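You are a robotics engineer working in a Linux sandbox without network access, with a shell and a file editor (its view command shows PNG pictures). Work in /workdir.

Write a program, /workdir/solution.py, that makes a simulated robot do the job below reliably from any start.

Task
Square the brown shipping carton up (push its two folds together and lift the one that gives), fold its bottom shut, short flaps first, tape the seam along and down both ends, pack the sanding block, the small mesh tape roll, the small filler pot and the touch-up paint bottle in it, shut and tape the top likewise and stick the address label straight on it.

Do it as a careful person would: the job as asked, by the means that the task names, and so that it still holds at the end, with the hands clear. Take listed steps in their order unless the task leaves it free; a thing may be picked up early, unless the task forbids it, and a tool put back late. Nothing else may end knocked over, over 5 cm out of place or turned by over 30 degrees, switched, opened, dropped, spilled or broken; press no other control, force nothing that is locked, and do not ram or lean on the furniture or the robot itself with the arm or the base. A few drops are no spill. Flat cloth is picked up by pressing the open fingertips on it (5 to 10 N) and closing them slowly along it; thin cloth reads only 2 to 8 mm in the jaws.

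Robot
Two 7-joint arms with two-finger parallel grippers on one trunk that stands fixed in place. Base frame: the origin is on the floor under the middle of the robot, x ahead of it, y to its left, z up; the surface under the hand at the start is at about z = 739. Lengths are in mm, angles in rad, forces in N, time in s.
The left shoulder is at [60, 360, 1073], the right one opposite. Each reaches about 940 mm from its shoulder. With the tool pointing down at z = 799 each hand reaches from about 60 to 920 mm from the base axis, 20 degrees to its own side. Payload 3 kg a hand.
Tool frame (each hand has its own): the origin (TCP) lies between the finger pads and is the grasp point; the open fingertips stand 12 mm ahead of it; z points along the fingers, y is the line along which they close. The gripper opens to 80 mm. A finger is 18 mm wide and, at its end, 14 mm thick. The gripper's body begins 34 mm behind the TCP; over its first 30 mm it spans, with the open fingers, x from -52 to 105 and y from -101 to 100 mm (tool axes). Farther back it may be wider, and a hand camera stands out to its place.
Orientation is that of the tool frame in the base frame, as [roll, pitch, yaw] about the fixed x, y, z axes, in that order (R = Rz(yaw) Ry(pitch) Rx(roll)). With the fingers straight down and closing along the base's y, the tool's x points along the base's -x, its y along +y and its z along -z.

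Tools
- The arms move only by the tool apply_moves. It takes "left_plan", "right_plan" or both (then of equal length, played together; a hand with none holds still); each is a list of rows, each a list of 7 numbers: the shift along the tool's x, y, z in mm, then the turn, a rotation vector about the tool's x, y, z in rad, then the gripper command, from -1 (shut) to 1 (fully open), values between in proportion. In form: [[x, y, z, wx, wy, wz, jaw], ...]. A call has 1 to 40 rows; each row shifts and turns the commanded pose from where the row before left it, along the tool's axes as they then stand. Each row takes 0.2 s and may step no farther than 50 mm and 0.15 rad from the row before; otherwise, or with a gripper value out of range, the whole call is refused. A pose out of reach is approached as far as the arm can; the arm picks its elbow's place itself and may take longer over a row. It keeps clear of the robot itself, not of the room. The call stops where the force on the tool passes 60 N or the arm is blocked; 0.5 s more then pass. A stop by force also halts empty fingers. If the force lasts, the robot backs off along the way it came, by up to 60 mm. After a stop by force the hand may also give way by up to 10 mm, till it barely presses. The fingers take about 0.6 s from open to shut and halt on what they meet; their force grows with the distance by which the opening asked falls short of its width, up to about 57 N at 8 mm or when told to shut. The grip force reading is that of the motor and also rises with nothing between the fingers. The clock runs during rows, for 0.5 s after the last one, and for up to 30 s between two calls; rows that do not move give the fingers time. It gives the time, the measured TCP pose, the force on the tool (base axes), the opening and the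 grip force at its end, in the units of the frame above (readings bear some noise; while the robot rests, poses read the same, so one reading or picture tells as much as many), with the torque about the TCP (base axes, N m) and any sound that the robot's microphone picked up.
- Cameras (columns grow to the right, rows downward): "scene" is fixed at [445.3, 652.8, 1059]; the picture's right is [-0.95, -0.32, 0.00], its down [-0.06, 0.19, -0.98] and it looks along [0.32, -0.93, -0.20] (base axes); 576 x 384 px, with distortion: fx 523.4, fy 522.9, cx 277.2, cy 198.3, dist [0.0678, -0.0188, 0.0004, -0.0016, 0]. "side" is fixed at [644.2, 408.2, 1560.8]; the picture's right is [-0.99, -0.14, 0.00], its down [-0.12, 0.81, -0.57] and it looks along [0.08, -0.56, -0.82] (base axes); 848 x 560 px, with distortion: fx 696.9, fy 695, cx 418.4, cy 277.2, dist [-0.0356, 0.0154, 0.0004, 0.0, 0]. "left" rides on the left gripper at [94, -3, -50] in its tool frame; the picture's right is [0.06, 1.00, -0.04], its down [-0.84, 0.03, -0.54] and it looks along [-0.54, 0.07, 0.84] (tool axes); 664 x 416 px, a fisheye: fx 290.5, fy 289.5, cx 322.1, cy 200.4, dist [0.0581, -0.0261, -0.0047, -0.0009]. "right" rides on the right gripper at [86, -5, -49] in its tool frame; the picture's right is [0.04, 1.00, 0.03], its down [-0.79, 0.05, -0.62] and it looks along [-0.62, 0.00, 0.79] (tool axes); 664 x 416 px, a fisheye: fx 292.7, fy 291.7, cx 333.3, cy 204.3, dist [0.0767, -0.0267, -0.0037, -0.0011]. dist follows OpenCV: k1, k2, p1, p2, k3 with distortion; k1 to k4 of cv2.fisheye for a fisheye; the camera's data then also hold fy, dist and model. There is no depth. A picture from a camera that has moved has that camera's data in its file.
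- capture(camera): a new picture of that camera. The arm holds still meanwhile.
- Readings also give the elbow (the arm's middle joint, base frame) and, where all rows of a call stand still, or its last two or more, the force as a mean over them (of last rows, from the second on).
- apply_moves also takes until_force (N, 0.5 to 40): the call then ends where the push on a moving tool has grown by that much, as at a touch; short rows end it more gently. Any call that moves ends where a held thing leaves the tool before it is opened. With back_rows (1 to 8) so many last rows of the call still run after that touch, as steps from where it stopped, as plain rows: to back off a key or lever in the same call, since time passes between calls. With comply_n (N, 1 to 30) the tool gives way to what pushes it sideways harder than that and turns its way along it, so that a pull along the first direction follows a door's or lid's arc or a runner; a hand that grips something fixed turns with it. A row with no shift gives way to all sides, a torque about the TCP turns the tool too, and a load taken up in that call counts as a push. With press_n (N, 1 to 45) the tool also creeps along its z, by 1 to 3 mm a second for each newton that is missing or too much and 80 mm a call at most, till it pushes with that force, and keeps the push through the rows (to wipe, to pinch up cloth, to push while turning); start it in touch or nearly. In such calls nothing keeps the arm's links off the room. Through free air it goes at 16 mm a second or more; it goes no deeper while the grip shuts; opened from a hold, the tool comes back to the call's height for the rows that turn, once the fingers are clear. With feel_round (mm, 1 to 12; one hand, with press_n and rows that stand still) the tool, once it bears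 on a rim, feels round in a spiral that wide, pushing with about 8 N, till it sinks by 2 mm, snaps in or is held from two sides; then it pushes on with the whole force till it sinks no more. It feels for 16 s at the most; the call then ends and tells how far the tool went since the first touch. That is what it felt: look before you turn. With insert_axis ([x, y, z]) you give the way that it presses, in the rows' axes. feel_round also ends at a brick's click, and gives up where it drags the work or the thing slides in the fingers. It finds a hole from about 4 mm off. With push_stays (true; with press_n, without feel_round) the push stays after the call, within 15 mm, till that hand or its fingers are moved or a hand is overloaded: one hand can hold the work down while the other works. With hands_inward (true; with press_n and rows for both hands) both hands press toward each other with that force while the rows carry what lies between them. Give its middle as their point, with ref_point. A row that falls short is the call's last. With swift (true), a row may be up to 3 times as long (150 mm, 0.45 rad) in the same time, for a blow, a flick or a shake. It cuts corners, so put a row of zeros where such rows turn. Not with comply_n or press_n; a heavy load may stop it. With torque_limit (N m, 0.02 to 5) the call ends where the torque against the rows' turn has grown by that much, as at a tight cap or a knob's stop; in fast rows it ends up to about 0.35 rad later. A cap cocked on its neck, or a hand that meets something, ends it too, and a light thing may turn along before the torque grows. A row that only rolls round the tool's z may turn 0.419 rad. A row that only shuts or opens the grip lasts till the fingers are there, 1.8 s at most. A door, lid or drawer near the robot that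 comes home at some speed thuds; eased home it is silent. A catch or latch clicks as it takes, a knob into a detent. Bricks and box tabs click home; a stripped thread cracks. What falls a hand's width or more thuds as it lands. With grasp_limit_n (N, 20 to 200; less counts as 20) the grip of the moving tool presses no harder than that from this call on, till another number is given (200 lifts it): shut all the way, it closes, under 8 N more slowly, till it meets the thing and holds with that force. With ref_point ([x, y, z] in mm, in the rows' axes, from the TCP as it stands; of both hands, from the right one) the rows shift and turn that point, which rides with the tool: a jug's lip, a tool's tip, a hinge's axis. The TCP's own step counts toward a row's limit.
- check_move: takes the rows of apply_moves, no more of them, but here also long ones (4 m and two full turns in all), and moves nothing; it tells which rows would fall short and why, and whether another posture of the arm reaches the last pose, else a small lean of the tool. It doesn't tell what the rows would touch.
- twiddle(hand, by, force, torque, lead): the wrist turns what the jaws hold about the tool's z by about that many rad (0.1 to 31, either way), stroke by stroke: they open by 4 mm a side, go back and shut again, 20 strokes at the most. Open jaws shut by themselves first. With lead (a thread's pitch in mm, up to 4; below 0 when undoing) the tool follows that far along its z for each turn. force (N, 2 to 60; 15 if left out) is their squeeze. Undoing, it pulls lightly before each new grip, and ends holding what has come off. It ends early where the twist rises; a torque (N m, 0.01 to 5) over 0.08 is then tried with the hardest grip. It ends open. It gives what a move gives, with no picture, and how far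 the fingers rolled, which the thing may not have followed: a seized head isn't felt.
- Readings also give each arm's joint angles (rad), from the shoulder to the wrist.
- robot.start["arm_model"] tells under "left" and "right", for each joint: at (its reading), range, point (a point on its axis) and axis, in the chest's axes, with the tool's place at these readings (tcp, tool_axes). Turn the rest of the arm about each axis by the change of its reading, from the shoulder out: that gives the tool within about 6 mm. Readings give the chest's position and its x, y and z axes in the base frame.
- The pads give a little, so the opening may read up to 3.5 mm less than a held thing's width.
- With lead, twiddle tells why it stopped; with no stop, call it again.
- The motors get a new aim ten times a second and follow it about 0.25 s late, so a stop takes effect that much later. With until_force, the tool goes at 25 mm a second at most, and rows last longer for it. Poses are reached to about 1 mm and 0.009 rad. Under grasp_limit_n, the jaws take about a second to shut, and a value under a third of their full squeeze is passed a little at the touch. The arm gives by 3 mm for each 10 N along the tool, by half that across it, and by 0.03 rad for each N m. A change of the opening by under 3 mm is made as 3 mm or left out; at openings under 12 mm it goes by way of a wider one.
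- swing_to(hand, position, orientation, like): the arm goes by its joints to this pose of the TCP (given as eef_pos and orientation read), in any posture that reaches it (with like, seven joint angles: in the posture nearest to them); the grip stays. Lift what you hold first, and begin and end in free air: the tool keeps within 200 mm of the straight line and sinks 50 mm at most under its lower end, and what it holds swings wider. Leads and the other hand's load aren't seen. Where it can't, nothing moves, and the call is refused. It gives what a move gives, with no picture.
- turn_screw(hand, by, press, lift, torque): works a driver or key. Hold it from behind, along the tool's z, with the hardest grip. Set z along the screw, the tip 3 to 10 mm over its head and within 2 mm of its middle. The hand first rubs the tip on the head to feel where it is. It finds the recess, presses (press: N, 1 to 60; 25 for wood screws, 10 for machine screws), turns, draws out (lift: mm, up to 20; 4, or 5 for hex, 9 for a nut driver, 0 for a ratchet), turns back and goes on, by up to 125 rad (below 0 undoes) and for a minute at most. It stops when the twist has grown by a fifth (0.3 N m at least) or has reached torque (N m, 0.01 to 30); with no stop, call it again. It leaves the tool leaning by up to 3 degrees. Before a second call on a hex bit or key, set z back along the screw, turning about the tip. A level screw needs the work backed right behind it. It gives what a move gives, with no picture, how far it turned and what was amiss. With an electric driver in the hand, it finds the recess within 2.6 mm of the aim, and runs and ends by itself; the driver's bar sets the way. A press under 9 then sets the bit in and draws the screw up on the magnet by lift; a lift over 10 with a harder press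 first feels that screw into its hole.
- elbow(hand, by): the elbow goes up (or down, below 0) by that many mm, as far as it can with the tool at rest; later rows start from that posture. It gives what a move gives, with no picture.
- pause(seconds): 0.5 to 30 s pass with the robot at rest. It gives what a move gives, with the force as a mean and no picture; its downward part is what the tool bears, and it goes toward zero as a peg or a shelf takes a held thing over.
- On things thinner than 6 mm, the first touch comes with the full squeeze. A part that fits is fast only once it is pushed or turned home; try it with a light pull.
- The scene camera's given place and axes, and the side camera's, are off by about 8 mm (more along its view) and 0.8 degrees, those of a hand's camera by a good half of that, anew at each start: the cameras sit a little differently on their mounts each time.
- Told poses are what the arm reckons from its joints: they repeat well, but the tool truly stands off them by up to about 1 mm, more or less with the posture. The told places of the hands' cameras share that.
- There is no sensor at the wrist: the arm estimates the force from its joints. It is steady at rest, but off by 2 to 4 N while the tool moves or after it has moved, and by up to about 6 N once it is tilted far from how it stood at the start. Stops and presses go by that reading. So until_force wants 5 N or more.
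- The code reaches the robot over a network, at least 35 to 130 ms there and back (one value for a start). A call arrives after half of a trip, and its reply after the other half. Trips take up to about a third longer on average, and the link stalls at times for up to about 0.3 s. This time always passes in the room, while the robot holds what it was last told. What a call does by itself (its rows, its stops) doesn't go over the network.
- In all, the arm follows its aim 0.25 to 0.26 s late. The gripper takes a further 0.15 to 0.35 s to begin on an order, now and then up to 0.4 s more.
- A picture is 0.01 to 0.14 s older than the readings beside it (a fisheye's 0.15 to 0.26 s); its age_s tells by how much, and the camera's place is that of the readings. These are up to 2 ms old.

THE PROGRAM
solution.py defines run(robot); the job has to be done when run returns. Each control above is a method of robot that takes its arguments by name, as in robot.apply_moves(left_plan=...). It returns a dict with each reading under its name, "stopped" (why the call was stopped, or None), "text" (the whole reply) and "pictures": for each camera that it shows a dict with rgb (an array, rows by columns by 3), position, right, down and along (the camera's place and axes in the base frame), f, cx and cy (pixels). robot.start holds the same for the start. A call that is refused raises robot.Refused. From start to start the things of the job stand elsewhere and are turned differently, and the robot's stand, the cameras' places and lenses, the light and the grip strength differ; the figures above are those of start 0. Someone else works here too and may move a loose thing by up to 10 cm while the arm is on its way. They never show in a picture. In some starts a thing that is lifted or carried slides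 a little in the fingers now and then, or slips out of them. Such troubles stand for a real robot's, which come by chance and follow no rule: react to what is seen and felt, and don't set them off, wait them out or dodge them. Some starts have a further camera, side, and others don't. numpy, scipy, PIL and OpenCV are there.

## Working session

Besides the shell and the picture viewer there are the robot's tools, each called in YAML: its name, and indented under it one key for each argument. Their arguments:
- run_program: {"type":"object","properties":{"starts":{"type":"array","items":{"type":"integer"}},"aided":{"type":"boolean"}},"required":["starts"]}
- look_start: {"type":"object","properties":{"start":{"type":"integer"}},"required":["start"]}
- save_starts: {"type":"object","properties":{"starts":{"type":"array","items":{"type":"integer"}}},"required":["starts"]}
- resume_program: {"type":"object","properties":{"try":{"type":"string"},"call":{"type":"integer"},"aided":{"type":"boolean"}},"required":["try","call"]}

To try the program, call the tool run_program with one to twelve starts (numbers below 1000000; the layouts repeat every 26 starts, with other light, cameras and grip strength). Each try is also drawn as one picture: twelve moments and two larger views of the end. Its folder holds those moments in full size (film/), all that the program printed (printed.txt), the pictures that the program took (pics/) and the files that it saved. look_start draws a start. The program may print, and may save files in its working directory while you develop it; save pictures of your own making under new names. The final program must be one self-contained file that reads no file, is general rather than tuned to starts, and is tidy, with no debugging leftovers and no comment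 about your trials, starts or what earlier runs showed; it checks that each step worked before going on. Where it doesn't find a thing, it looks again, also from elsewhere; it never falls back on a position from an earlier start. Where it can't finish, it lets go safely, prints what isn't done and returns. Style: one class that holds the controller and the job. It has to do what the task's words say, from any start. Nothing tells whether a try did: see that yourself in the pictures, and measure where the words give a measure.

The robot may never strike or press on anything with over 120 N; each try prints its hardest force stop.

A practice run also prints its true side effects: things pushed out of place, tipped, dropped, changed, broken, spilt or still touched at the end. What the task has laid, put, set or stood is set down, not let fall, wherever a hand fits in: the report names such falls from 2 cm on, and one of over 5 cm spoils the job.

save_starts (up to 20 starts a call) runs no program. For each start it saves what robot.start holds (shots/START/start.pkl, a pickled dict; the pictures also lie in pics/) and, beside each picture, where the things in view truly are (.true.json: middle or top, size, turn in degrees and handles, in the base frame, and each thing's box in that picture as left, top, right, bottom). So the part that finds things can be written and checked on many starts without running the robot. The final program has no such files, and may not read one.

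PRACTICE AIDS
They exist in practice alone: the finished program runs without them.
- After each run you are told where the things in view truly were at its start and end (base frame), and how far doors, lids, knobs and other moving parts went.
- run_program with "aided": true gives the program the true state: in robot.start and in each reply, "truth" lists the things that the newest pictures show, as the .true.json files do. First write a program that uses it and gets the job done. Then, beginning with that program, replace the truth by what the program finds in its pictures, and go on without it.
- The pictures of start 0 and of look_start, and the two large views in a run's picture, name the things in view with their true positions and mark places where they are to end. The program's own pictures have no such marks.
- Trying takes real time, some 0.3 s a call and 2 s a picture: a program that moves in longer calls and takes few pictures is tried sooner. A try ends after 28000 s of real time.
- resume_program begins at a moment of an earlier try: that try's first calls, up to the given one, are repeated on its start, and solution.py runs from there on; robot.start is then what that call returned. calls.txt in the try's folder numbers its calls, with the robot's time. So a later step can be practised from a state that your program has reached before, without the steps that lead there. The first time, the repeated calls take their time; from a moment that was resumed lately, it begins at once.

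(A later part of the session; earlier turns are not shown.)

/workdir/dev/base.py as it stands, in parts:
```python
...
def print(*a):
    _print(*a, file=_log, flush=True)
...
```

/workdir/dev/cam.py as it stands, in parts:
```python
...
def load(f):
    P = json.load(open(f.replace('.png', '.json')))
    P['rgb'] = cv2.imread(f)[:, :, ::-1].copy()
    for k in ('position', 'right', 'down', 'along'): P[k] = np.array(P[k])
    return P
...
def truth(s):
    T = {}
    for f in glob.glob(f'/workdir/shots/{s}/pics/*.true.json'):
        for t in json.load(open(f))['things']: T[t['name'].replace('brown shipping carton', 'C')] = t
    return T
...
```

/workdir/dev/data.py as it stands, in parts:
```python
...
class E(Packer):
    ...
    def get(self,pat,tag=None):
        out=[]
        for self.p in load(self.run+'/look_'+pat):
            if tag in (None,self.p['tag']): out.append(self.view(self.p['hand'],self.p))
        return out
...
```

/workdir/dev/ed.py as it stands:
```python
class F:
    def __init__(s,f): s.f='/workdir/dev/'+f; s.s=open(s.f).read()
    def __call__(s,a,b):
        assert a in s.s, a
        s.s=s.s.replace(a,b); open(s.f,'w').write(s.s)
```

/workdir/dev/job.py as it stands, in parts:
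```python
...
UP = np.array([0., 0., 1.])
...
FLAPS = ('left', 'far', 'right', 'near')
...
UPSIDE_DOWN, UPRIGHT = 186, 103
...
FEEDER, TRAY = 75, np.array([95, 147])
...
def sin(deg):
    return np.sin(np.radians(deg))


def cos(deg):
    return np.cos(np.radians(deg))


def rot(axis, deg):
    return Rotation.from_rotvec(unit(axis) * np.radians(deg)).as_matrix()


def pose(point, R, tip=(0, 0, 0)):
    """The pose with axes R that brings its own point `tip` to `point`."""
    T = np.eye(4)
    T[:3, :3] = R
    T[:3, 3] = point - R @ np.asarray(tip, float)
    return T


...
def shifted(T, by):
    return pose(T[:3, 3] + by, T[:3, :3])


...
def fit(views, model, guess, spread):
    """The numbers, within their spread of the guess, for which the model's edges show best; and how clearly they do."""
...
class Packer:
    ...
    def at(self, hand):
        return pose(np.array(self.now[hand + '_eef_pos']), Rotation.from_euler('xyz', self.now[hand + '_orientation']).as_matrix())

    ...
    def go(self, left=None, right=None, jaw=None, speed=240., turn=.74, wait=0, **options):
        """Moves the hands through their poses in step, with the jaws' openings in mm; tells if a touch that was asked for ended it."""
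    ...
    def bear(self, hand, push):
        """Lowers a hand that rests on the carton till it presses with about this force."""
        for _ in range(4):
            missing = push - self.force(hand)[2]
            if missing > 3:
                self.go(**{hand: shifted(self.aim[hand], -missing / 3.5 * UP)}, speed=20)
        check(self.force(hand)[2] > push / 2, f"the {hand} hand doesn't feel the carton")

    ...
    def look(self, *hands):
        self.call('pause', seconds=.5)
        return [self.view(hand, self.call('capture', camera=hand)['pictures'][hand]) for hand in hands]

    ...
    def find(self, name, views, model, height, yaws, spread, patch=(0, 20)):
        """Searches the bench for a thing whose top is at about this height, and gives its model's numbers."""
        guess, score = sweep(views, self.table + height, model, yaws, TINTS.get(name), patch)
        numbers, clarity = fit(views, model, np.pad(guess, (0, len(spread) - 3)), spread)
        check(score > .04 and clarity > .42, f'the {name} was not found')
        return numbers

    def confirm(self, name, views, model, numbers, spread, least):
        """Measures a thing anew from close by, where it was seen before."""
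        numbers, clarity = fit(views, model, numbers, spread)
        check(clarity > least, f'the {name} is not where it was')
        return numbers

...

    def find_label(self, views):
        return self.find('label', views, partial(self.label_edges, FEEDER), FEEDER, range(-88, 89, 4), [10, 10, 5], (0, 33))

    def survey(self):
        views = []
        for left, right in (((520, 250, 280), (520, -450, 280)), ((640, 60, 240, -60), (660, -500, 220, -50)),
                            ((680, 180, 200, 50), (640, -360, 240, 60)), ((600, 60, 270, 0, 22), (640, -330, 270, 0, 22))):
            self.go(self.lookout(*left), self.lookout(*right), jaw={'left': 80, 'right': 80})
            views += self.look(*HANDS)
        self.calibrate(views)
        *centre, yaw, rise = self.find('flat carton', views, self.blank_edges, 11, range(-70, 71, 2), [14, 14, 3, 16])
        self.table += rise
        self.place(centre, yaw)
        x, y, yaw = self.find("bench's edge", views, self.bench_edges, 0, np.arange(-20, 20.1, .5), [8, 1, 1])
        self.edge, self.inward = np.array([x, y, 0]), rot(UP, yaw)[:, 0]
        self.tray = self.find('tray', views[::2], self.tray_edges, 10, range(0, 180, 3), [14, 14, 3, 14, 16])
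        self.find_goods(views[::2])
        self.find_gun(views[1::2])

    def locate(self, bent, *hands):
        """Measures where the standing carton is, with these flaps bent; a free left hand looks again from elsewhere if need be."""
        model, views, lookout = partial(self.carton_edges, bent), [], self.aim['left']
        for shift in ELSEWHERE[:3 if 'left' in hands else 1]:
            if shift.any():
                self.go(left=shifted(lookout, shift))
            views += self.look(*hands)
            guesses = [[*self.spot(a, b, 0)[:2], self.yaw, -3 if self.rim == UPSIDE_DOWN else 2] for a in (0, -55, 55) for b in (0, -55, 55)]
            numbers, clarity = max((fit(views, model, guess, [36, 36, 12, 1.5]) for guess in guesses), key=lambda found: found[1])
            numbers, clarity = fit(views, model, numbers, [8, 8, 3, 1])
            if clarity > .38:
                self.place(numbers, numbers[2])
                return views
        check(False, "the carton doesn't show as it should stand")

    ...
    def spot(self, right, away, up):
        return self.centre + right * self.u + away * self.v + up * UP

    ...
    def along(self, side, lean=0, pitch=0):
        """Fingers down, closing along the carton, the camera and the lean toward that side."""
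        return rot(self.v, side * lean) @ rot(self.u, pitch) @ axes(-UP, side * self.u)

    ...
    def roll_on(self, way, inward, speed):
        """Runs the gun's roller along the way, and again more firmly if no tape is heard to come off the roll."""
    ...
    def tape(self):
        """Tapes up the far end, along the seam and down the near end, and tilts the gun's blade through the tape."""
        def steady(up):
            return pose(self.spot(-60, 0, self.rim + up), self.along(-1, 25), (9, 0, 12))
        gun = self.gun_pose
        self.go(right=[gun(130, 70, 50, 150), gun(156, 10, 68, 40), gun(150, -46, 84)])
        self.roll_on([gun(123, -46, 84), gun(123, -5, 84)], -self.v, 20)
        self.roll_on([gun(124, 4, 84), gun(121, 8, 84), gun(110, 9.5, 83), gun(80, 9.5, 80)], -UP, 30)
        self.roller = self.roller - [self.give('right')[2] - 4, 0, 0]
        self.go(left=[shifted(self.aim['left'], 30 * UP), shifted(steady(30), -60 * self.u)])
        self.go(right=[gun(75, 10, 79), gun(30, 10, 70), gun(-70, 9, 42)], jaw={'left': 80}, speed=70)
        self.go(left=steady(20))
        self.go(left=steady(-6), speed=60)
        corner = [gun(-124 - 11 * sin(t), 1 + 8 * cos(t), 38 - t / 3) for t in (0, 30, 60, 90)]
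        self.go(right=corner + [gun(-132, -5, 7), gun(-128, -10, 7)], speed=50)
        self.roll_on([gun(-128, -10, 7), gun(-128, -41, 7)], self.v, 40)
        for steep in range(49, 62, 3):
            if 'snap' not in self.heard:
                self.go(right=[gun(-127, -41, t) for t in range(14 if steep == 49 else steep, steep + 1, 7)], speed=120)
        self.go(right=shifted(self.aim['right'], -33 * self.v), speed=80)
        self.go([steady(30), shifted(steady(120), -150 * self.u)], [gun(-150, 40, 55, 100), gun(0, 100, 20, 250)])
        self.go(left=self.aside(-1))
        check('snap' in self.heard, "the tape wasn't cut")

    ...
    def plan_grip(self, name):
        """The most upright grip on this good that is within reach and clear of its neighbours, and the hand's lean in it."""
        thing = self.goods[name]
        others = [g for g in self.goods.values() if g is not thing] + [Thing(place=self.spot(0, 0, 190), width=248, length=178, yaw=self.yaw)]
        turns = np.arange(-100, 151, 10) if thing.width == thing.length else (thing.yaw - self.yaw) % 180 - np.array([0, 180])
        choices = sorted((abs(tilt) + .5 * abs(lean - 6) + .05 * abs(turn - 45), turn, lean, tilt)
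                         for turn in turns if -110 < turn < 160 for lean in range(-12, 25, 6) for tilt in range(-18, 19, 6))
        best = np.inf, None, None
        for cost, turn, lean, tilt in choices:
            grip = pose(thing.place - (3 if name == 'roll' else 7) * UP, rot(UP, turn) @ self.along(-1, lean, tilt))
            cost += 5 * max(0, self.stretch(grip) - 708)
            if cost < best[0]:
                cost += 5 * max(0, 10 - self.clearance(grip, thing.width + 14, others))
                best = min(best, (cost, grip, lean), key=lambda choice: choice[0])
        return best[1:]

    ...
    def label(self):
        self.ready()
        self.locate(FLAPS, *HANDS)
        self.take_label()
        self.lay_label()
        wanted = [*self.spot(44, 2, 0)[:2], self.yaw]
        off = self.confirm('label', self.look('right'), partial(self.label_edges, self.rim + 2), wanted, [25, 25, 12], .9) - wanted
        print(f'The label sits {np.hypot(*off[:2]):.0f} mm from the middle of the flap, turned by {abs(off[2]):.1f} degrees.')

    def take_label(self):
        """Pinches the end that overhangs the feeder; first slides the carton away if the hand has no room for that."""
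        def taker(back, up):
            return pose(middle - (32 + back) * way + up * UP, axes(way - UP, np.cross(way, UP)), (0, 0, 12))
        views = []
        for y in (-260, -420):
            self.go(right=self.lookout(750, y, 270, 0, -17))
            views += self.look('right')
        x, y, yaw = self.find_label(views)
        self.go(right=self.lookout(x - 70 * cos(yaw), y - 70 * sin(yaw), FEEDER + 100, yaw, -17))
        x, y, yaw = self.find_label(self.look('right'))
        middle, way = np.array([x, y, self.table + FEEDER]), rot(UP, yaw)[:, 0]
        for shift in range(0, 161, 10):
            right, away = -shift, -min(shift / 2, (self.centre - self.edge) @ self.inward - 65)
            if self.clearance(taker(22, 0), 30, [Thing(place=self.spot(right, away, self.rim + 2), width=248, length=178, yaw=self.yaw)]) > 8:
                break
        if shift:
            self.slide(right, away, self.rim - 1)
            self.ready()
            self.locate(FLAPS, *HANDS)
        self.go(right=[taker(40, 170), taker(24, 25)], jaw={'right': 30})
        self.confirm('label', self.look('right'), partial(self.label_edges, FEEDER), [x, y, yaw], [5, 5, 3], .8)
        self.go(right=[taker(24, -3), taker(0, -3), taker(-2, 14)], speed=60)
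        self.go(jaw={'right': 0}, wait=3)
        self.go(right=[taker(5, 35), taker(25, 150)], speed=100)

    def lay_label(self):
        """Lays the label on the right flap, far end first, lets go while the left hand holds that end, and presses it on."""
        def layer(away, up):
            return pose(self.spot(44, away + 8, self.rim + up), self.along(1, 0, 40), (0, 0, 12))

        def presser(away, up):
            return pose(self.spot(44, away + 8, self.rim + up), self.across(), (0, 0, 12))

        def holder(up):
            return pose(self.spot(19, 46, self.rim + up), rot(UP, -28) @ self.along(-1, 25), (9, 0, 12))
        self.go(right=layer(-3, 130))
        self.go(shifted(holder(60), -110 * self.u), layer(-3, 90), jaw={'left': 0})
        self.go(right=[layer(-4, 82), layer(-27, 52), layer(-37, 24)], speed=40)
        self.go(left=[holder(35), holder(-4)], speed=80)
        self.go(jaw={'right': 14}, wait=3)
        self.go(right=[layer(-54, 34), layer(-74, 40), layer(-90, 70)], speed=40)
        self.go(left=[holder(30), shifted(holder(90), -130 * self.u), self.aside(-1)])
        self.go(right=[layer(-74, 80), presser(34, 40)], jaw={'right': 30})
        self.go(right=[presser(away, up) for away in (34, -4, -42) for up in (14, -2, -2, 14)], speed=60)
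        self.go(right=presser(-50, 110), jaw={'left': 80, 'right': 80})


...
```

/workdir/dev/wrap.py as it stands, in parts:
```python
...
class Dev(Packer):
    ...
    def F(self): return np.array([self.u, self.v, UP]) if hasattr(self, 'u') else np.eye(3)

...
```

```bash
cd /workdir && sed -n '276,303p;358,379p' runs/072_start61/log.txt | sed 's/pot.*t[0-9]*//' | cut -c1-170; ls runs/072_start61 | grep -v look_; sed -n '484,487p' runs/072_start61/calls.txt | cut -c1-400; grep -h "tape:8[45][0-9] " runs/07[012]*/log.txt | sed 's/|.*gun/gun/' | cut -c1-100
```

```text
510 roll_on:848 L -1,7,11 R 0,-16,-1 | w=-89,4,52 y2 th88 gun -31,15,3 roller -3,-122,57 bottle 27,36,38 t7   
LET GO the tape doesn't stick
512 let_go:274 L -2,4,12 R -1,-5,-5 | w=-89,3,52 y2 th88 gun -31,16,3 roller 118,-118,143    [heard: snap]
514 return_gun:823 L -2,2,14 R 1,0,-2 | w=-89,3,52 y2 th88 gun -30,17,2 roller 285,241,39   
516 return_gun:825 L -1,3,13 R 1,1,0 | w=-89,3,52 y2 th88   
518 return_gun:826 L -1,3,12 R 0,0,-2 | w=-89,3,52 y2 th88   
520 return_gun:827 L -1,3,12 R 0,1,0 | c=-3,8,52 y2 th88   
522 let_go:277 L -1,3,12 R 0,-1,-1 | c=-3,8,52 y2 th88   
524 let_go:278 L 0,0,-2 R 1,-2,1 | c=-2,8,52 y2 th88   
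526 fetch_gun:811 L 1,1,-1 R 0,-1,-1 | c=-2,8,52 y2 th88   
  see find tape gun [0.5 0.7 0.3] q0.81 s0.14
530 fetch_gun:813 L 1,0,-1 R 0,-1,0 | c=-2,8,52 y2 th88   
  see confirm tape gun [0.  1.2 0.5] q0.62 
534 fetch_gun:815 L 0,0,0 R 0,1,-1 | c=-2,8,52 y2 th88   
536 fetch_gun:816 L 0,0,-1 R -2,0,2 | c=-2,8,52 y2 th88   
538 fetch_gun:817 L 0,0,-1 R -2,2,2 | c=-2,8,52 y2 th88  gripr 22/42  
  see confirm tape gun's handle [ 0.4 -3.5  0.3 -2.8] q0.77 
544 fetch_gun:820 L 0,0,-1 R -1,-4,-5 | c=-2,8,52 y2 th88 gun -32,17,2 roller 220,122,282  gripr 22/43  
546 shut:833 L 1,0,-1 R -3,-4,-4 | w=-89,2,52 y2 th88 gun -32,17,2 roller 220,122,281   
  see carton shut ('left',) w=-88,-3,52 y0 th88 gun  q0.86
550 shut:835 L 1,-1,-2 R -1,-3,-4 | c=-1,0,52 y0 th88 gun -32,17,2 roller 225,105,281   
552 shut:837 L 1,-1,-2 R -1,-4,-4 | c=-1,0,52 y0 th88 gun -32,17,2 roller 225,104,282   
554 shut:837 L 2,-1,-1 R -2,-5,-4 | c=-1,0,52 y0 th88 gun -32,17,2 roller 225,104,282   
556 shut:837 L 1,-1,-1 R -2,-4,-4 | c=-1,0,52 y0 th88 gun -32,17,2 roller 225,104,282   
558 shut:837 L 0,-1,-1 R -2,-4,-4 | c=-1,0,52 y0 th88 gun -32,17,2 roller 225,104,282   
560 shut:837 L -2,-4,11 R -2,-4,-3 | c=-1,0,52 y0 th88 gun -31,17,2 roller 225,104,282   
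  see confirm tape gun's handle [ 0.6 -3.6  0.4 -3.1] q0.89 
  see carton shut ('right',) c=1,0,52 y0 th88 gun -31 q0.94
668 roll_on:848 L -1,8,10 R 0,-19,-2 | w=-90,4,52 y2 th88 gun -33,16,4 roller -5,-123,57    
LET GO the tape doesn't stick
670 let_go:274 L -1,3,13 R 0,-5,-5 | w=-89,3,52 y2 th88 gun -32,17,3 roller 118,-117,143 roll 33,-49,32 t0    [heard: snap]
672 return_gun:823 L -2,3,13 R 0,0,-3 | w=-89,3,52 y2 th88 gun -32,18,4 roller 306,211,40   
674 return_gun:825 L -1,3,12 R -1,0,0 | w=-89,3,52 y2 th88   
676 return_gun:826 L -1,3,13 R 0,1,0 | w=-89,3,52 y2 th88   
678 return_gun:827 L -1,3,13 R 0,0,1 | w=-89,3,52 y2 th88   
680 let_go:277 L -1,3,13 R 0,0,1 | w=-89,3,52 y2 th88   
682 let_go:278 L 1,-1,-2 R -1,-1,0 | c=-2,9,52 y2 th88    
684 fetch_gun:811 L 0,0,-1 R -1,1,0 | c=-2,9,52 y2 th88   
  see find tape gun [0.9 0.7 0.5] q0.91 s0.19
688 fetch_gun:813 L 1,0,-2 R 0,0,-1 | c=-2,9,52 y2 th88   
  see confirm tape gun [-0.9  0.5  0.7] q0.56 
692 fetch_gun:815 L 0,-1,-1 R 0,-2,1 | c=-2,9,52 y2 th88   
694 fetch_gun:816 L 0,-2,-1 R -1,0,0 | c=-2,9,52 y2 th88   
696 fetch_gun:817 L 1,-1,0 R -2,0,0 | c=-2,9,52 y2 th88  gripr 22/43  
  see confirm tape gun's handle [ 0.1 -5.8 -0.1 -4.2] q0.71 
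700 fetch_gun:820 L 1,-1,-3 R -1,-3,-4 | c=-2,9,52 y2 th88 gun -33,17,0 roller 219,118,280  gripr 22/43  
702 shut:833 L 1,0,-2 R -2,-5,-6 | w=-89,2,52 y2 th88 gun -34,18,0 roller 219,118,280   
  see carton shut ('left',) w=-89,-3,52 y0 th88 gun  q0.83
706 shut:835 L 0,-1,-2 R -3,-4,-3 | c=-2,-1,52 y0 th88 gun -33,17,0 roller 225,98,280   
708 shut:837 L 2,-1,-1 R -3,-4,-3 | c=-2,-1,52 y0 th88 gun -33,17,0 roller 225,98,280   
after_brace.pkl
after_fold.pkl
after_fold2.pkl
after_pack.pkl
after_seal.pkl
after_seal2.pkl
after_square.pkl
after_stand.pkl
after_steer.pkl
after_take_folds.pkl
after_turn_over.pkl
calls.txt
film
film.png
log.txt
pics
printed.txt
solution.py
484 547.3 s capture
485 548.0 s check_move
486 550.1 s apply_moves
487 550.2 s check_move
101 tape:843 L 0,1,14 R 1,-1,-4 gun -33,17,0 roller 205,277,148  MISS right 285,-21,-82 2.19 q [-0.1
102 tape:843 L -2,1,12 R -1,1,-8 gun -34,17,0 roller -1,150,141   
105 tape:847 L 0,-1,0 R -1,1,1 gun -33,17,0 roller -1,81,200   
106 tape:848 L -1,-1,-1 R -2,1,0 gun -33,17,0 roller 0,-68,199    [heard: rip, rip, rip, rip]
107 tape:849 L -1,0,0 R -2,1,-1 gun -34,17,0 roller -1,-67,199   
108 tape:850 L -2,-2,13 R -2,1,-1 gun -34,17,0 roller -1,-67,199   
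109 tape:852 L -1,6,10 R -1,-8,-5 gun -33,17,0 roller -2,-132,174    [heard: rip, rip]
111 tape:856 L -1,5,11 R -1,-3,-9 gun -34,17,0 roller -1,-132,143    [heard: snap]
112 tape:857 L -2,2,11 R -1,1,-8 gun -34,17,0 roller 0,-160,146   
113 tape:858 L 0,0,-1 R -2,1,-7 gun -34,17,0 roller 250,0,285   
114 tape:859 L 0,0,1 R -2,2,-9 gun -33,17,1 roller 250,1,287   
267 tape:843 L -1,0,13 R -1,1,-7 gun -30,18,0 roller -3,150,58   
270 tape:847 L 0,1,-2 R -1,1,-9 gun -31,18,0 roller -2,80,116    [heard: rip]
271 tape:848 L -1,0,-2 R 0,1,-5 gun -31,17,0 roller -1,-68,116    [heard: rip, rip, rip, rip]
272 tape:849 L -2,0,-1 R -2,0,-4 gun -31,17,0 roller -1,-68,116   
273 tape:850 L 0,-2,18 R -1,1,-5 gun -31,17,0 roller -1,-69,116   
274 tape:852 L 2,5,15 R 0,-8,-7 gun -31,17,0 roller -3,-132,93 pot -32,7,31 t0 bottle 27,26,39 t6 ro
276 tape:856 L 1,3,15 R -1,-5,-10 gun -31,17,1 roller -2,-132,63    [heard: snap]
277 tape:857 L 0,3,15 R -1,1,-7 gun -31,17,1 roller -1,-161,64   
278 tape:858 L 0,0,0 R -1,0,-7 gun -31,16,0 roller 248,1,204 pot -33,5,31 t0 bottle 27,24,39 t6 bloc
279 tape:859 L -1,0,0 R -1,-1,-8 gun -31,17,1 roller 248,1,204   
103 tape:843 L -2,1,14 R 1,2,-3 gun -34,18,0 roller 0,151,140   
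106 tape:847 L -2,2,-1 R 1,3,8 gun -34,17,1 roller -2,81,200   
107 tape:848 L -1,2,0 R 0,3,3 gun -34,17,1 roller -1,-67,198    [heard: rip, rip, rip]
108 tape:849 L -1,1,0 R 1,2,4 gun -34,17,1 roller -1,-67,198   
109 tape:850 L -1,-3,16 R 1,2,4 gun -34,17,1 roller -1,-67,198   
110 tape:852 L 2,4,14 R 1,-7,-1 gun -34,17,0 roller -1,-132,172    [heard: rip, rip]
112 tape:856 L 0,3,14 R 1,-3,-1 gun -34,16,0 roller 0,-131,143    [heard: snap]
113 tape:857 L 1,3,14 R 0,3,-2 gun -34,17,1 roller 1,-159,146   
114 tape:858 L -1,2,0 R 1,1,-3 gun -34,17,0 roller 250,1,286   
115 tape:859 L -2,1,1 R 1,2,-3 gun -34,17,1 roller 250,1,286   
155 tape:843 L 0,-2,13 R 1,1,-3 gun -32,17,0 roller 0,152,139   
158 tape:847 L -1,0,0 R 1,4,7 gun -32,18,0 roller -2,81,199    [heard: rip]
159 tape:848 L -1,0,0 R 1,5,4 gun -31,18,1 roller -1,-66,196    [heard: rip, rip, rip]
160 tape:849 L 0,2,0 R 0,4,4 gun -31,18,0 roller -1,-66,197   
161 tape:850 L -1,-2,15 R 2,4,4 gun -32,18,1 roller -1,-67,197   
162 tape:852 L 2,5,14 R 1,-15,9 gun -30,19,0 roller -4,-130,182    [heard: rip]
166 tape:856 L -1,6,14 R 2,-3,-5 gun -31,17,1 roller -1,-130,142    [heard: snap]
167 tape:857 L 0,7,13 R 1,2,-2 gun -31,16,1 roller -1,-157,145   
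168 tape:858 L 1,1,0 R 2,2,-2 gun -31,17,1 roller 249,1,286   
169 tape:859 L 0,1,1 R 1,3,-2 gun -31,17,1 roller 249,2,286   
209 tape:843 L 1,-3,13 R 2,2,-1 gun -31,17,-1 roller 1,153,138   
212 tape:847 L 0,2,0 R 2,3,9 gun -31,17,-1 roller -2,83,199   
213 tape:848 L 0,1,-1 R 1,3,1 gun -30,18,0 roller 0,-67,195    [heard: rip, rip, rip, rip]
214 tape:849 L 0,0,1 R 1,3,2 gun -30,18,-1 roller 0,-66,195   
215 tape:850 L -1,-1,16 R 2,3,3 gun -30,19,-1 roller 0,-66,195   
216 tape:852 L 1,3,14 R 2,-9,-1 gun -31,17,0 roller -1,-132,169    [heard: rip, rip]
218 tape:856 L 0,3,15 R 1,-4,-2 gun -31,16,0 roller 0,-131,141    [heard: snap]
219 tape:857 L 0,2,15 R 1,3,-2 gun -31,17,0 roller 0,-158,144   
220 tape:858 L -1,2,0 R 1,3,-2 gun -31,17,-1 roller 249,3,285   
221 tape:859 L -1,2,1 R 1,3,-3 gun -31,17,0 roller 249,3,286   
261 tape:843 L 0,-1,14 R 1,2,-2 gun -31,18,0 roller -1,153,137   
264 tape:847 L -1,2,0 R 1,4,12 gun -32,17,-1 roller -2,83,199   
265 tape:848 L -1,1,1 R 1,3,3 gun -31,19,-1 roller 0,-66,194    [heard: rip, rip, rip, rip]
266 tape:849 L -2,1,0 R 0,2,3 gun -31,19,-1 roller 0,-66,194   
267 tape:850 L 0,-2,18 R 1,2,3 gun -31,19,-1 roller 0,-66,194   
268 tape:852 L 0,3,16 R 1,-9,-1 gun -31,17,-1 roller 0,-132,167    [heard: rip, rip, rip]
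270 tape:856 L 0,2,17 R 0,-1,-5 gun -31,17,-1 roller 0,-132,139    [heard: snap]
271 tape:857 L 0,2,16 R 2,2,-3 gun -31,17,-1 roller 0,-158,142   
272 tape:858 L 0,3,0 R 1,3,-2 gun -32,17,-1 roller 250,3,284   
273 tape:859 L 0,1,0 R 2,3,-3 gun -32,17,-2 roller 249,3,285   
119 tape:843 L 0,1,13 R -3,0,-4 gun -33,17,1 roller 179,246,137  MISS right 315,1,-98 2.70 q [ 0.   
168 tape:858 L 0,0,13 R 1,-2,-7 gun -34,17,0 roller 0,150,140   
446 tape:858 L 1,1,18 R 1,-1,-7 gun -32,18,-1 roller -1,151,58   
167 tape:858 L 0,2,14 R 2,2,-3 gun -31,17,1 roller -1,151,140   
492 tape:858 L 0,1,13 R 2,3,-3 gun -29,17,0 roller 3,153,57   
169 tape:858 L 1,0,11 R 4,2,-3 gun -35,17,1 roller 0,152,141   
452 tape:858 L 0,0,13 R 4,2,-4 gun -35,18,2 roller 2,153,56   
199 tape:858 L 0,-1,15 R -2,3,-5 gun -31,17,1 roller 0,150,141   
484 tape:858 L 3,0,11 R -3,2,-5 gun -31,17,0 roller 0,152,58   
167 tape:858 L 1,-1,14 R 1,0,-2 gun -32,18,1 roller 0,151,140   
452 tape:858 L -2,-1,15 R -1,-1,-2 gun -31,18,0 roller 2,153,57   
169 tape:858 L 1,2,13 R -1,3,-4 gun -34,17,1 roller 0,151,140   
454 tape:858 L 2,1,14 R -1,4,-5 gun -32,17,1 roller 0,153,57   
167 tape:858 L 1,-1,12 R 2,2,-6 gun -32,17,1 roller 0,150,141   
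452 tape:858 L 0,-1,15 R 2,3,-5 gun -30,18,1 roller -1,153,57   
167 tape:858 L 2,1,12 R 2,1,-4 gun -32,17,0 roller 1,151,140   
452 tape:858 L 0,0,13 R 1,0,-3 gun -33,17,-1 roller -1,153,57   
227 tape:858 L 3,0,16 R -1,1,-2 gun -34,17,0 roller 1,151,141   
512 tape:858 L 0,-1,13 R -1,2,-3 gun -36,18,1 roller 0,152,56   
199 tape:858 L 2,-1,9 R 0,-6,-5 gun -34,17,-1 roller 0,151,141   
486 tape:858 L 1,-2,12 R -1,-3,-6 gun -32,18,1 roller -1,156,59   
566 tape:858 L -1,-4,11 R 0,-4,-4 gun -31,18,1 roller 1,157,59   
644 tape:858 L -2,-5,12 R -1,-5,-5 gun -32,18,2 roller 0,155,59   
722 tape:858 L 1,-3,12 R -1,-3,-5 gun -34,17,0 roller -1,149,56   
199 tape:858 L 1,0,11 R -1,2,-3 gun -34,17,-1 roller 0,152,141   
```

```bash
cd /workdir && sed -n '/^== pack/,$p' runs/072_start62/log.txt | grep -v "  see " | sed 's/c=[-0-9,]* y[-0-9]* th[0-9]*//; s/  */ /g' | cut -c1-200 | head -120
```

```text
== pack t=311
270 ready:569 L -2,-3,-1 R -2,1,-1 | 
275 pick:933 L -2,-1,-1 R -1,1,1 | 
279 pick:933 L -1,-2,-2 R -1,-1,0 | 
283 pick:938 L -2,-1,-3 R -1,0,0 | roll -422,56,30 t0 
 ODD confirm roll [ 2.5 29.2 0. ] q0.09 
LET GO the roll is not where it was
287 let_go:277 L -2,0,-2 R -2,-1,0 | 
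289 let_go:278 L -2,0,-2 R -1,-1,0 | 
291 let_go:277 L -2,0,-2 R -1,-1,0 | 
293 let_go:278 L -1,1,0 R -1,-1,0 | 
295 pick:933 L 0,2,-1 R -1,0,0 | 
299 pick:933 L -1,-1,-1 R -1,0,-1 | 
303 pick:938 L 0,1,0 R -1,0,-1 | 
307 pick:941 L -2,-1,-2 R -1,0,-1 | 
309 pick:942 L -2,-1,0 R -1,0,-1 | 
311 pick:943 L -3,-1,-2 R -1,0,-1 | gripl 49/16 
313 pick:945 L -1,0,-2 R -1,0,-1 | roll -422,56,100 t0 gripl 49/15 
317 STOP pick:947 L -2,-3,-2 R -2,-1,0 | roll -203,2,24 t0 15 (left hand): the held thing left the tool; the commanded [heard: thud]
LET GO stopped in row 15 (left hand): the held thing left the tool; the commanded pose is now the measured one
319 let_go:277 L -2,-2,-2 R -2,-1,0 | 
321 let_go:278 L -2,-1,-2 R -2,-1,0 | 
323 let_go:277 L -2,-2,-2 R -2,-1,0 | 
325 let_go:278 L -3,-1,-2 R -2,0,0 | 
327 pick:933 L -1,1,-2 R -3,-1,0 | 
331 pick:933 L -1,0,-1 R -2,-1,0 | 
 ODD find roll [ 0.9 5.7 -0. ] q0.95 s0.28
335 pick:938 L -1,1,-3 R -2,-1,1 | w=-84,-2,52 y0 th88 
 ODD confirm roll [-3.3 4.8 -0. ] q1.23 
339 pick:941 L -1,-1,0 R -2,-1,1 | 
341 pick:942 L -3,-1,-2 R -2,-1,1 | 
343 pick:943 L -2,0,-2 R -2,-1,1 | gripl 50/11 
345 pick:945 L -1,1,-2 R -2,-1,1 | roll -203,2,94 t0 gripl 50/11 
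349 pick:947 L -2,-1,0 R -1,-1,1 | roll -101,2,250 t6 gripl 50/12 
351 stow:962 L -1,-1,-1 R -1,0,1 | roll 29,0,231 t6 
353 stow:964 L -1,-1,-2 R -1,0,1 | roll 38,-42,56 t19 
355 stow:965 L -3,1,1 R -1,0,1 | roll 39,-42,35 t19 9 (left hand): the force on the tool changed by as much as w 
357 stow:966 L -3,1,1 R -1,0,1 | roll 39,-44,33 t11 
359 stow:967 L -2,1,-1 R -1,-1,0 | roll 40,-50,31 t0 
361 stow:968 L 0,-1,-2 R -1,-1,1 | 
363 pick:933 L -3,-2,-2 R -1,-1,1 | 
367 pick:933 L -1,0,-1 R -1,-1,1 | 
371 pick:938 L -2,2,-2 R -1,0,0 | 
375 pick:941 L -3,0,-1 R -1,-1,0 | 
377 pick:942 L -3,0,-1 R -1,0,0 | 
379 pick:943 L -2,0,-1 R -1,0,0 | gripl 49/14 
381 pick:945 L 0,-1,-3 R -1,-1,0 | bottle -357,62,107 t0 gripl 49/14 
385 pick:947 L -1,1,-3 R -1,1,0 | bottle -100,-3,255 t6 gripl 49/14 
387 stow:962 L -2,-2,-1 R -1,0,-1 | bottle 23,0,235 t6 
389 stow:964 L -2,-1,-2 R -1,0,-1 | bottle 32,25,55 t6 
391 stow:965 L -2,-1,0 R -2,0,-1 | bottle 31,26,37 t6 9 (left hand): the force on the tool changed by as much as w 
393 stow:966 L -1,-1,0 R -2,0,-1 | roll 39,-58,31 t0 
395 stow:967 L -3,-3,0 R -2,1,-1 | 
397 stow:968 L 0,1,-2 R -3,0,-1 | 
399 pick:933 L -1,-1,-1 R -2,1,-1 | 
403 pick:933 L -1,-1,0 R -2,0,-1 | 
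407 pick:938 L -3,0,-1 R -2,0,-1 | 
411 pick:941 L -2,-1,0 R -2,0,-1 | 
413 pick:942 L -2,-2,0 R -2,0,-1 | 
415 pick:943 L -2,-1,0 R -2,0,-1 | gripl 51/20 
417 pick:945 L -3,-1,-3 R -2,1,-1 | pot -467,127,103 t0 gripl 51/19 
421 pick:947 L -2,0,-3 R -2,1,-1 | pot -101,-5,260 t6 gripl 51/19 
423 stow:962 L -1,0,-2 R -2,0,-1 | pot -23,0,240 t5 
425 stow:964 L -2,-2,-1 R -2,1,0 | pot -32,-4,51 t0 
427 stow:965 L -3,-1,-1 R -2,1,0 | pot -32,-4,31 t0 10 (left hand): the force on the tool changed by as much as 
429 stow:966 L -2,-1,-1 R -2,1,0 | 
431 stow:967 L -2,-1,-4 R -2,1,-1 | 
433 stow:968 L -2,1,0 R -2,0,-1 | 
435 pick:933 L 1,-2,-1 R -2,0,-1 | 
439 pick:933 L 0,0,0 R -2,0,-1 | 
443 pick:938 L -1,2,-2 R -3,0,-1 | 
447 pick:941 L -1,0,-1 R -3,0,-1 | 
449 pick:942 L -2,0,-1 R -3,0,-1 | 1 (left hand): the force on the tool changed by as much as w 
LET GO something is in the way beside the block
451 let_go:277 L -3,0,-1 R -3,0,-1 | 
453 let_go:278 L -3,0,-1 R -3,0,-1 | 
455 let_go:277 L -2,2,1 R -3,0,-1 | block -352,166,18 t0 board -408,97,5 t0 
457 let_go:278 L -2,1,-3 R -2,0,-1 | 
459 pick:933 L -1,-1,0 R -2,0,-1 | 
463 pick:933 L 1,-2,0 R -3,0,-1 | 
467 pick:938 L -2,0,0 R -3,0,0 | 
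471 pick:941 L -1,0,-1 R -3,0,0 | 
473 pick:942 L 0,-2,4 R -3,0,0 | 
475 pick:943 L -2,-3,3 R -3,0,0 | block -352,167,18 t1 board -408,102,5 t0 gripl 50/18 
477 STOP pick:945 L -3,0,-1 R -3,0,0 | block -353,174,18 t0 4 (left hand): the held thing left the tool; the commanded p 
LET GO stopped in row 4 (left hand): the held thing left the tool; the commanded pose is now the measured one
stopped'])
 File "solution.py", line 40, in check
 raise RuntimeError(complaint)
RuntimeError: stopped in row 4 (left hand): the held thing left the tool; the commanded pose is now the measured one

During handling of the above exception, another exception occurred:

Traceback (most recent call last):
 File "solution.py", line 1182, in run
 d.insist(step) if s.rstrip('2') in ('take_folds', 'seal', 'label') else step()
 File "solution.py", line 974, in pack
 self.insist(self.stow, *berth)
 File "solution.py", line 265, in insist
 self.let_go()
 File "solution.py", line 1168, in let_go
 if self.setbacks > 3: raise KeyError('too many setbacks')
KeyError: 'too many setbacks'
```

```bash
cd /workdir && ls runs/072_start62 | grep look_4[3-7]; cd dev && python3 looks.py 2 664 '072_start62/look_4[46][5-9]*left*'; cat data.py looks.py
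```

```text
look_437_pack_left.pkl
look_441_pack_left.pkl
look_445_pack_left.pkl
look_461_pack_left.pkl
look_465_pack_left.pkl
look_469_pack_left.pkl
import sys, os; sys.path.insert(0,'/workdir/dev')
from looks import *
from job import *
np.set_printoptions(precision=1,suppress=True,linewidth=200)
class E(Packer):
    def __init__(self, run):
        self.run=run; f='/workdir/runs/%s/mount.npy'%run
        st=pickle.load(open(sorted(glob.glob('/workdir/runs/%s/look_*'%run))[-1],'rb'))['state']
        self.mount=st.get('mount') or dict(zip(HANDS,np.load(f))); self.table=st['table']; self.goods=dict.fromkeys(SIZES)
    def at(self,h): return self.p['tool']
    def gap(self,h): return self.p['gap']
    def get(self,pat,tag=None):
        out=[]
        for self.p in load(self.run+'/look_'+pat):
            if tag in (None,self.p['tag']): out.append(self.view(self.p['hand'],self.p))
        return out
RUNS=['060_start27','060_start29','060_start31','060_start33','060_start34','060_start37','058_start38']
def draw(v,strokes,col=(0,255,255),im=None,z=1):
    if im is None: im=cv2.resize((v.picture['rgb']*(.6+.4*v.clear[...,None])).astype(np.uint8),None,fx=z,fy=z,interpolation=cv2.INTER_CUBIC)
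    for a,b in pixels(v,strokes):
        if np.isfinite([a,b]).all() and abs(a-b).max()<200: cv2.line(im,tuple((((a+.5)*z-.5)*16).astype(int).tolist()),tuple(((((a+b)/2+.5)*z-.5)*16).astype(int).tolist()),col,1,cv2.LINE_AA,4)
    return im
def wrap(a,m=360): return (a+m/2)%m-m/2
import pickle, glob, sys, numpy as np, cv2
sys.path.insert(0,'/workdir/dev')
import cam
def load(pat):
    out=[]
    for f in sorted(glob.glob('/workdir/runs/'+pat+'.pkl')):
        p=pickle.load(open(f,'rb')); p['file']=f[14:-4].replace('_start',':').replace('/look',''); out.append(p)
    return out
def show(P,cols=4,w=400):
    ims=[]
    for p in P:
        im=p['rgb'] if isinstance(p,dict) else p
        if im.ndim==2: im=np.dstack([im]*3)
        im=cv2.resize(np.ascontiguousarray(im),None,fx=w/im.shape[1],fy=w/im.shape[1],interpolation=cv2.INTER_AREA)
        if isinstance(p,dict): cv2.putText(im,p['file'][4:],(2,12),0,.4,(0,255,255))
        ims.append(im)
    cam.save('/tmp/m.png',cam.tile(ims,cols))
if __name__=='__main__':
    show(sum((load(a) for a in sys.argv[3:]),[]),int(sys.argv[1]),int(sys.argv[2]))
```

View /tmp/m.png

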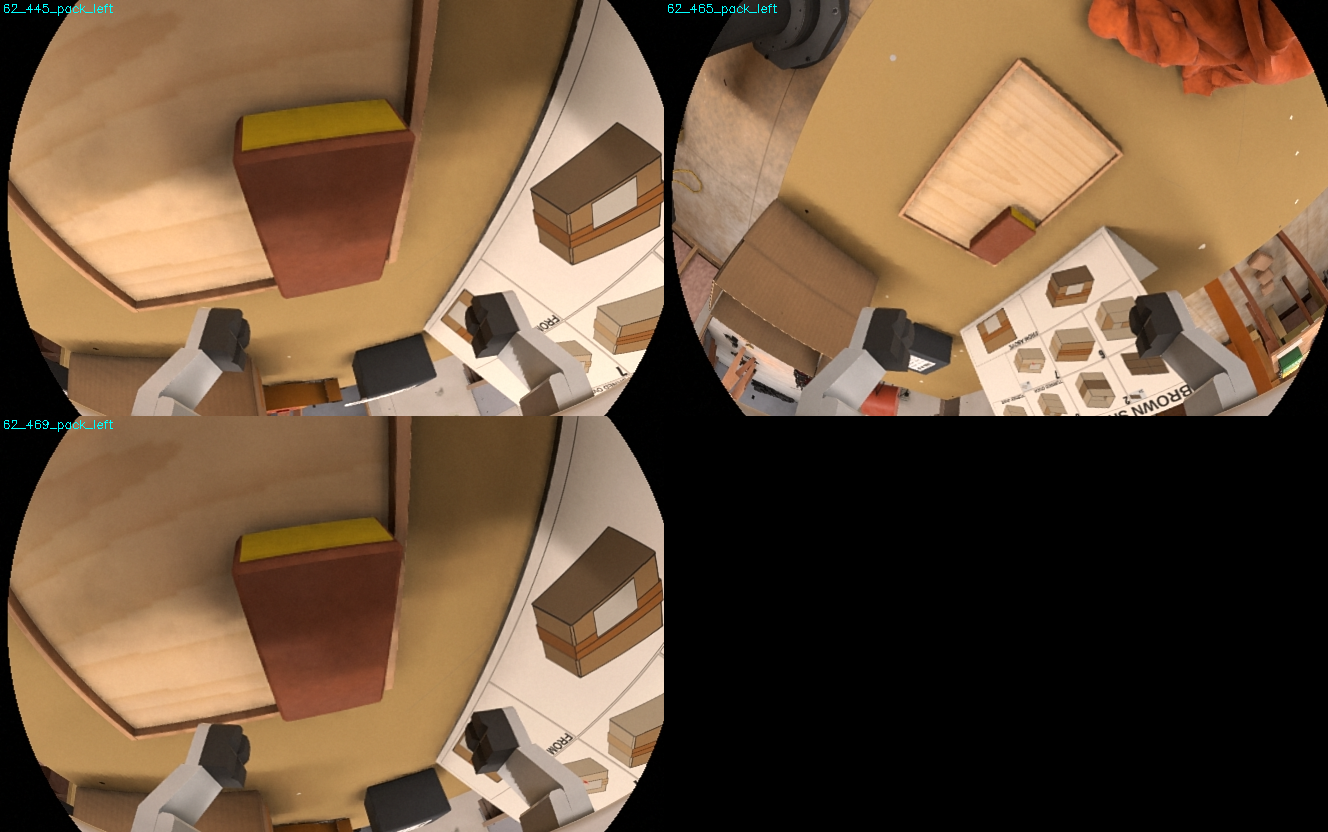

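```bash
cd /workdir/dev && cat > /tmp/b.py <<'E'
import sys; sys.path.insert(0,'/workdir/dev')
from data import *
for p in load('072_start62/look_4[46][59]*left*'):
    T=p['tool']; print(p['file'], T[:3,3], 'x',T[:3,0].round(2)*10,'y',T[:3,1]*10,'z',T[:3,2]*10)
    for k in ('sanding block','touch-up goods board'): print('   ',{a:b for a,b in p['T'][k].items() if a in ('centre','yaw','size','tilt','foot_top_z')})
import cam
for s in range(13):
    T=cam.truth(s); b=T.get('touch-up goods board'); 
    if not b: continue
    out=[]
    for k in ('sanding block','small mesh tape roll','small filler pot','touch-up paint bottle'):
        if k in T: out.append('%s %s y%d'%(k.split()[-1], ((np.array(T[k]['centre'])-b['centre'])@rot(UP,b['yaw']))[:2].round(), (T[k]['yaw']-b['yaw'])%180))
    print(s, np.array(b['centre']).round(), b['yaw'], b.get('size'), out, 'reach block %.0f'%np.hypot(T['sanding block']['centre'][0]-60,T['sanding block']['centre'][1]-360))
E
python3 /tmp/b.py
```

```text
072:62_445_pack_left [875.4 198.6 811.3] x [-0.2  9.8 -2.1] y [9.8 0.6 2. ] z [ 2.1 -2.  -9.6]
    {'centre': [876.0, 197.0, 756.0], 'size': [54.0, 94.0, 25.0], 'yaw': -180.0, 'tilt': 0, 'foot_top_z': [743.0, 769.0]}
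    {'centre': [821.0, 265.0, 743.0], 'size': [185.0, 278.0, 12.0], 'yaw': 4.0, 'tilt': 0, 'foot_top_z': [737.0, 750.0]}
072:62_465_pack_left [ 733.7  359.8 1033.8] x [-7.   7.1  0. ] y [ 7.1  7.  -0. ] z [ -0.  -0. -10.]
    {'centre': [872.0, 197.0, 756.0], 'size': [54.0, 94.0, 25.0], 'yaw': 180.0, 'tilt': 0, 'foot_top_z': [743.0, 769.0]}
    {'centre': [816.0, 265.0, 743.0], 'size': [185.0, 278.0, 12.0], 'yaw': 3.0, 'tilt': 0, 'foot_top_z': [737.0, 750.0]}
072:62_469_pack_left [872.5 195.3 813.1] x [ 0.   9.9 -1. ] y [9.8 0.2 2.1] z [ 2.1 -1.  -9.7]
    {'centre': [872.0, 197.0, 756.0], 'size': [54.0, 94.0, 25.0], 'yaw': 180.0, 'tilt': 0, 'foot_top_z': [743.0, 769.0]}
    {'centre': [816.0, 265.0, 743.0], 'size': [185.0, 278.0, 12.0], 'yaw': 3.0, 'tilt': 0, 'foot_top_z': [737.0, 750.0]}
0 [749.  85. 745.] -101.0 [190.0, 277.0, 12.0] ['block [ 53. -58.] y175', 'roll [-30.  80.] y99', 'pot [-31. -54.] y133', 'bottle [43. 90.] y21'] reach block 698
1 [759.  66. 740.] -95.0 [181.0, 305.0, 13.0] ['block [ 46. -76.] y5', 'roll [-47. -87.] y176', 'pot [-24.  85.] y170', 'bottle [48. 58.] y25'] reach block 703
5 [742. 237. 739.] 4.0 [202.0, 313.0, 11.0] ['block [ 29. -61.] y21', 'roll [-59. -79.] y70', 'pot [-29.  67.] y74', 'bottle [59. 73.] y72'] reach block 738
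8 [763. 259. 741.] -96.0 [198.0, 284.0, 12.0] ['block [ 51. -71.] y157', 'roll [-30. -79.] y98', 'pot [-48.  68.] y142', 'bottle [38. 53.] y174'] reach block 643
9 [742. 225. 737.] -17.0 [177.0, 304.0, 11.0] ['block [ 35. -49.] y179', 'roll [37. 72.] y124', 'pot [-54.  95.] y76', 'bottle [-36. -36.] y154'] reach block 727
11 [777.  78. 752.] -122.0 [180.0, 283.0, 11.0] ['block [ 39. -66.] y13', 'roll [-43.  58.] y151', 'pot [-30. -63.] y47', 'bottle [36. 75.] y165'] reach block 699
```

```bash
cd /workdir && sed -i 's/for (u,v,turn,lean,pitch) in .*/for (u,v,turn,lean,pitch) in ((19,46,-28,25,0),(19,46,-28,25,14),(19,46,-33,25,16),(19,46,-36,25,18),(19,46,-33,26,16),(19,48,-33,25,16)):/' /tmp/a.py && OMP_NUM_THREADS=1 python3 /tmp/a.py | tail -6
cd dev && cat > /tmp/e.py <<'E'
from ed import F
rep=F('job.py')
rep("""            guesses = [[*self.spot(a, b, 0)[:2], self.yaw, -3 if self.rim == UPSIDE_DOWN else 2] for a in (0, -55, 55) for b in (0, -55, 55)]
            numbers, clarity = max((fit(views, model, guess, [36, 36, 12, 1.5]) for guess in guesses), key=lambda found: found[1])
            numbers, clarity = fit(views, model, numbers, [8, 8, 3, 1])
""","""            fits = []
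            for turn, right, away in itertools.product((0, -20, 20), (0, -55, 55), (0, -55, 55)):
                fits.append(fit(views, model, [*self.spot(right, away, 0)[:2], self.yaw + turn, -3 if self.rim == UPSIDE_DOWN else 2], [36, 36, 12, 1.5]))
                if fits[-1][1] > .65:
                    break
            numbers, clarity = fit(views, model, max(fits, key=lambda found: found[1])[0], [8, 8, 3, 1])
""")
rep("""    def find_label(self, views):
        return self.find('label', views, partial(self.label_edges, FEEDER), FEEDER, range(-88, 89, 4), [10, 10, 5], (0, 33))

""","")
rep("""        views = []
        for y in (-260, -420):""","""        views, model = [], partial(self.label_edges, FEEDER)
        for y in (-260, -420):""")
rep("""        x, y, yaw = self.find_label(views)
""","""        x, y, yaw = self.find('label', views, model, FEEDER, range(-60, 61, 4), [10, 10, 5], (0, 33))
""")
rep("""self.find_label(self.look('right'))""","""self.confirm('label', self.look('right'), model, [x, y, yaw], [10, 10, 5], .9)""")
rep("""self.look('right'), partial(self.label_edges, FEEDER), [x, y, yaw], [5, 5, 3], .8)""","""self.look('right'), model, [x, y, yaw], [5, 5, 3], .8)""")
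rep("""        self.lay_label()
""","""        self.lay_label()
        self.locate(FLAPS, 'left')
""")
rep("rot(UP, -28) @ self.along(-1, 25), (9, 0, 12))","rot(UP, -33) @ self.along(-1, 25, 16), (9, 0, 12))")
rep("""        self.go(left=[holder(35), holder(-4)], speed=80)
""","""        self.go(left=[holder(35), holder(-1)], speed=80)
        self.bear('left', 12)
""")
rep("""        gun = self.gun_pose
        self.go(right=[gun(130, 70, 50, 150), gun(156, 10, 68, 40), gun(150, -46, 84)])
""","""
        def drift():
            return (self.at('right') - self.aim['right'])[:3] @ [*self.roller, 1]
        gun = self.gun_pose
        self.go(right=[gun(130, 70, 50, 150), gun(156, 10, 68, 40), gun(150, -46, 84)])
        self.aim['right'] = shifted(self.aim['right'], drift())
""")
rep("self.roll_on([gun(123, -46, 84), gun(123, -5, 84)], -self.v, 20)","self.roll_on([gun(124, -46, 84), gun(124, -5, 84)], -self.v, 20)")
rep("[gun(124, 4, 84), gun(121, 8, 84), gun(110","[gun(125, 4, 84), gun(122, 8, 84), gun(110")
rep("""        corner = [gun(-124 - 11 * sin(t), 1 + 8 * cos(t), 38 - t / 3) for t in (0, 30, 60, 90)]
        self.go(right=corner + [gun(-132, -5, 7), gun(-128, -10, 7)], speed=50)
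        self.roll_on([gun(-128, -10, 7), gun(-128, -41, 7)], self.v, 40)
""","""        self.aim['right'] = shifted(self.aim['right'], drift() @ self.v * self.v)
        corner = [gun(-122 - 13 * sin(t), 1 + 8 * cos(t), 38 - t / 3) for t in (0, 30, 60, 90)]
        self.go(right=corner + [gun(-131, -5, 7), gun(-125, -10, 7)], speed=50)
        self.roll_on([gun(-125, -10, 7), gun(-125, -41, 7)], self.v, 40)
""")
rep("gun(-127, -41, t)","gun(-124, -41, t)")
rep("for lean in range(-12, 25, 6) for tilt in range(-18, 19, 6))","for lean in range(-12, 25, 6) for tilt in range(-18, 19, 3))")
rep("""            grip = pose(thing.place - (3 if name == 'roll' else 7) * UP, rot(UP, turn) @ self.along(-1, lean, tilt))
""","""            depth = min(3 if name == 'roll' else 7, thing.height - 15 - 48 * sin(abs(tilt)) - 9 * sin(abs(lean)))
            grip = pose(thing.place - depth * UP, rot(UP, turn) @ self.along(-1, lean, tilt))
""")
rep=F('wrap.py')
rep("self.setbacks > 3","self.setbacks > 6")
E
python3 /tmp/e.py 2>&1 || PYTHONPATH=. python3 /tmp/e.py; cd .. && ./mk.py - take_folds label && echo ok
```

```text
(19, 46, -28, 25, 0) stretch 741 e203.7 [ 0.5  1.5  0.4  0.5  0.   1.4 -1.6] l7-fing 2.0 cloud 12.0 low 8.0
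(19, 46, -28, 25, 14) stretch 691 e0.0 [ 0.4  1.1  0.4  1.   0.1  0.8 -1.7] l7-palm 18.0 cloud 8.0 low 3.0
(19, 46, -33, 25, 16) stretch 691 e0.0 [ 0.4  1.1  0.4  1.   0.1  0.8 -1.7] l7-palm 20.0 cloud 10.0 low 2.0
(19, 46, -36, 25, 18) stretch 689 e0.0 [ 0.3  1.1  0.4  1.   0.1  0.8 -1.8] l7-palm 22.0 cloud 11.0 low 1.0
(19, 46, -33, 26, 16) stretch 691 e0.0 [ 0.4  1.1  0.4  1.   0.1  0.8 -1.8] l7-palm 22.0 cloud 11.0 low 0.0
(19, 48, -33, 25, 16) stretch 693 e0.0 [ 0.4  1.1  0.4  1.   0.1  0.8 -1.7] l7-palm 21.0 cloud 11.0 low 2.0
Traceback (most recent call last):
  File "/tmp/e.py", line 1, in <module>
    from ed import F
ModuleNotFoundError: No module named 'ed'
ok
```

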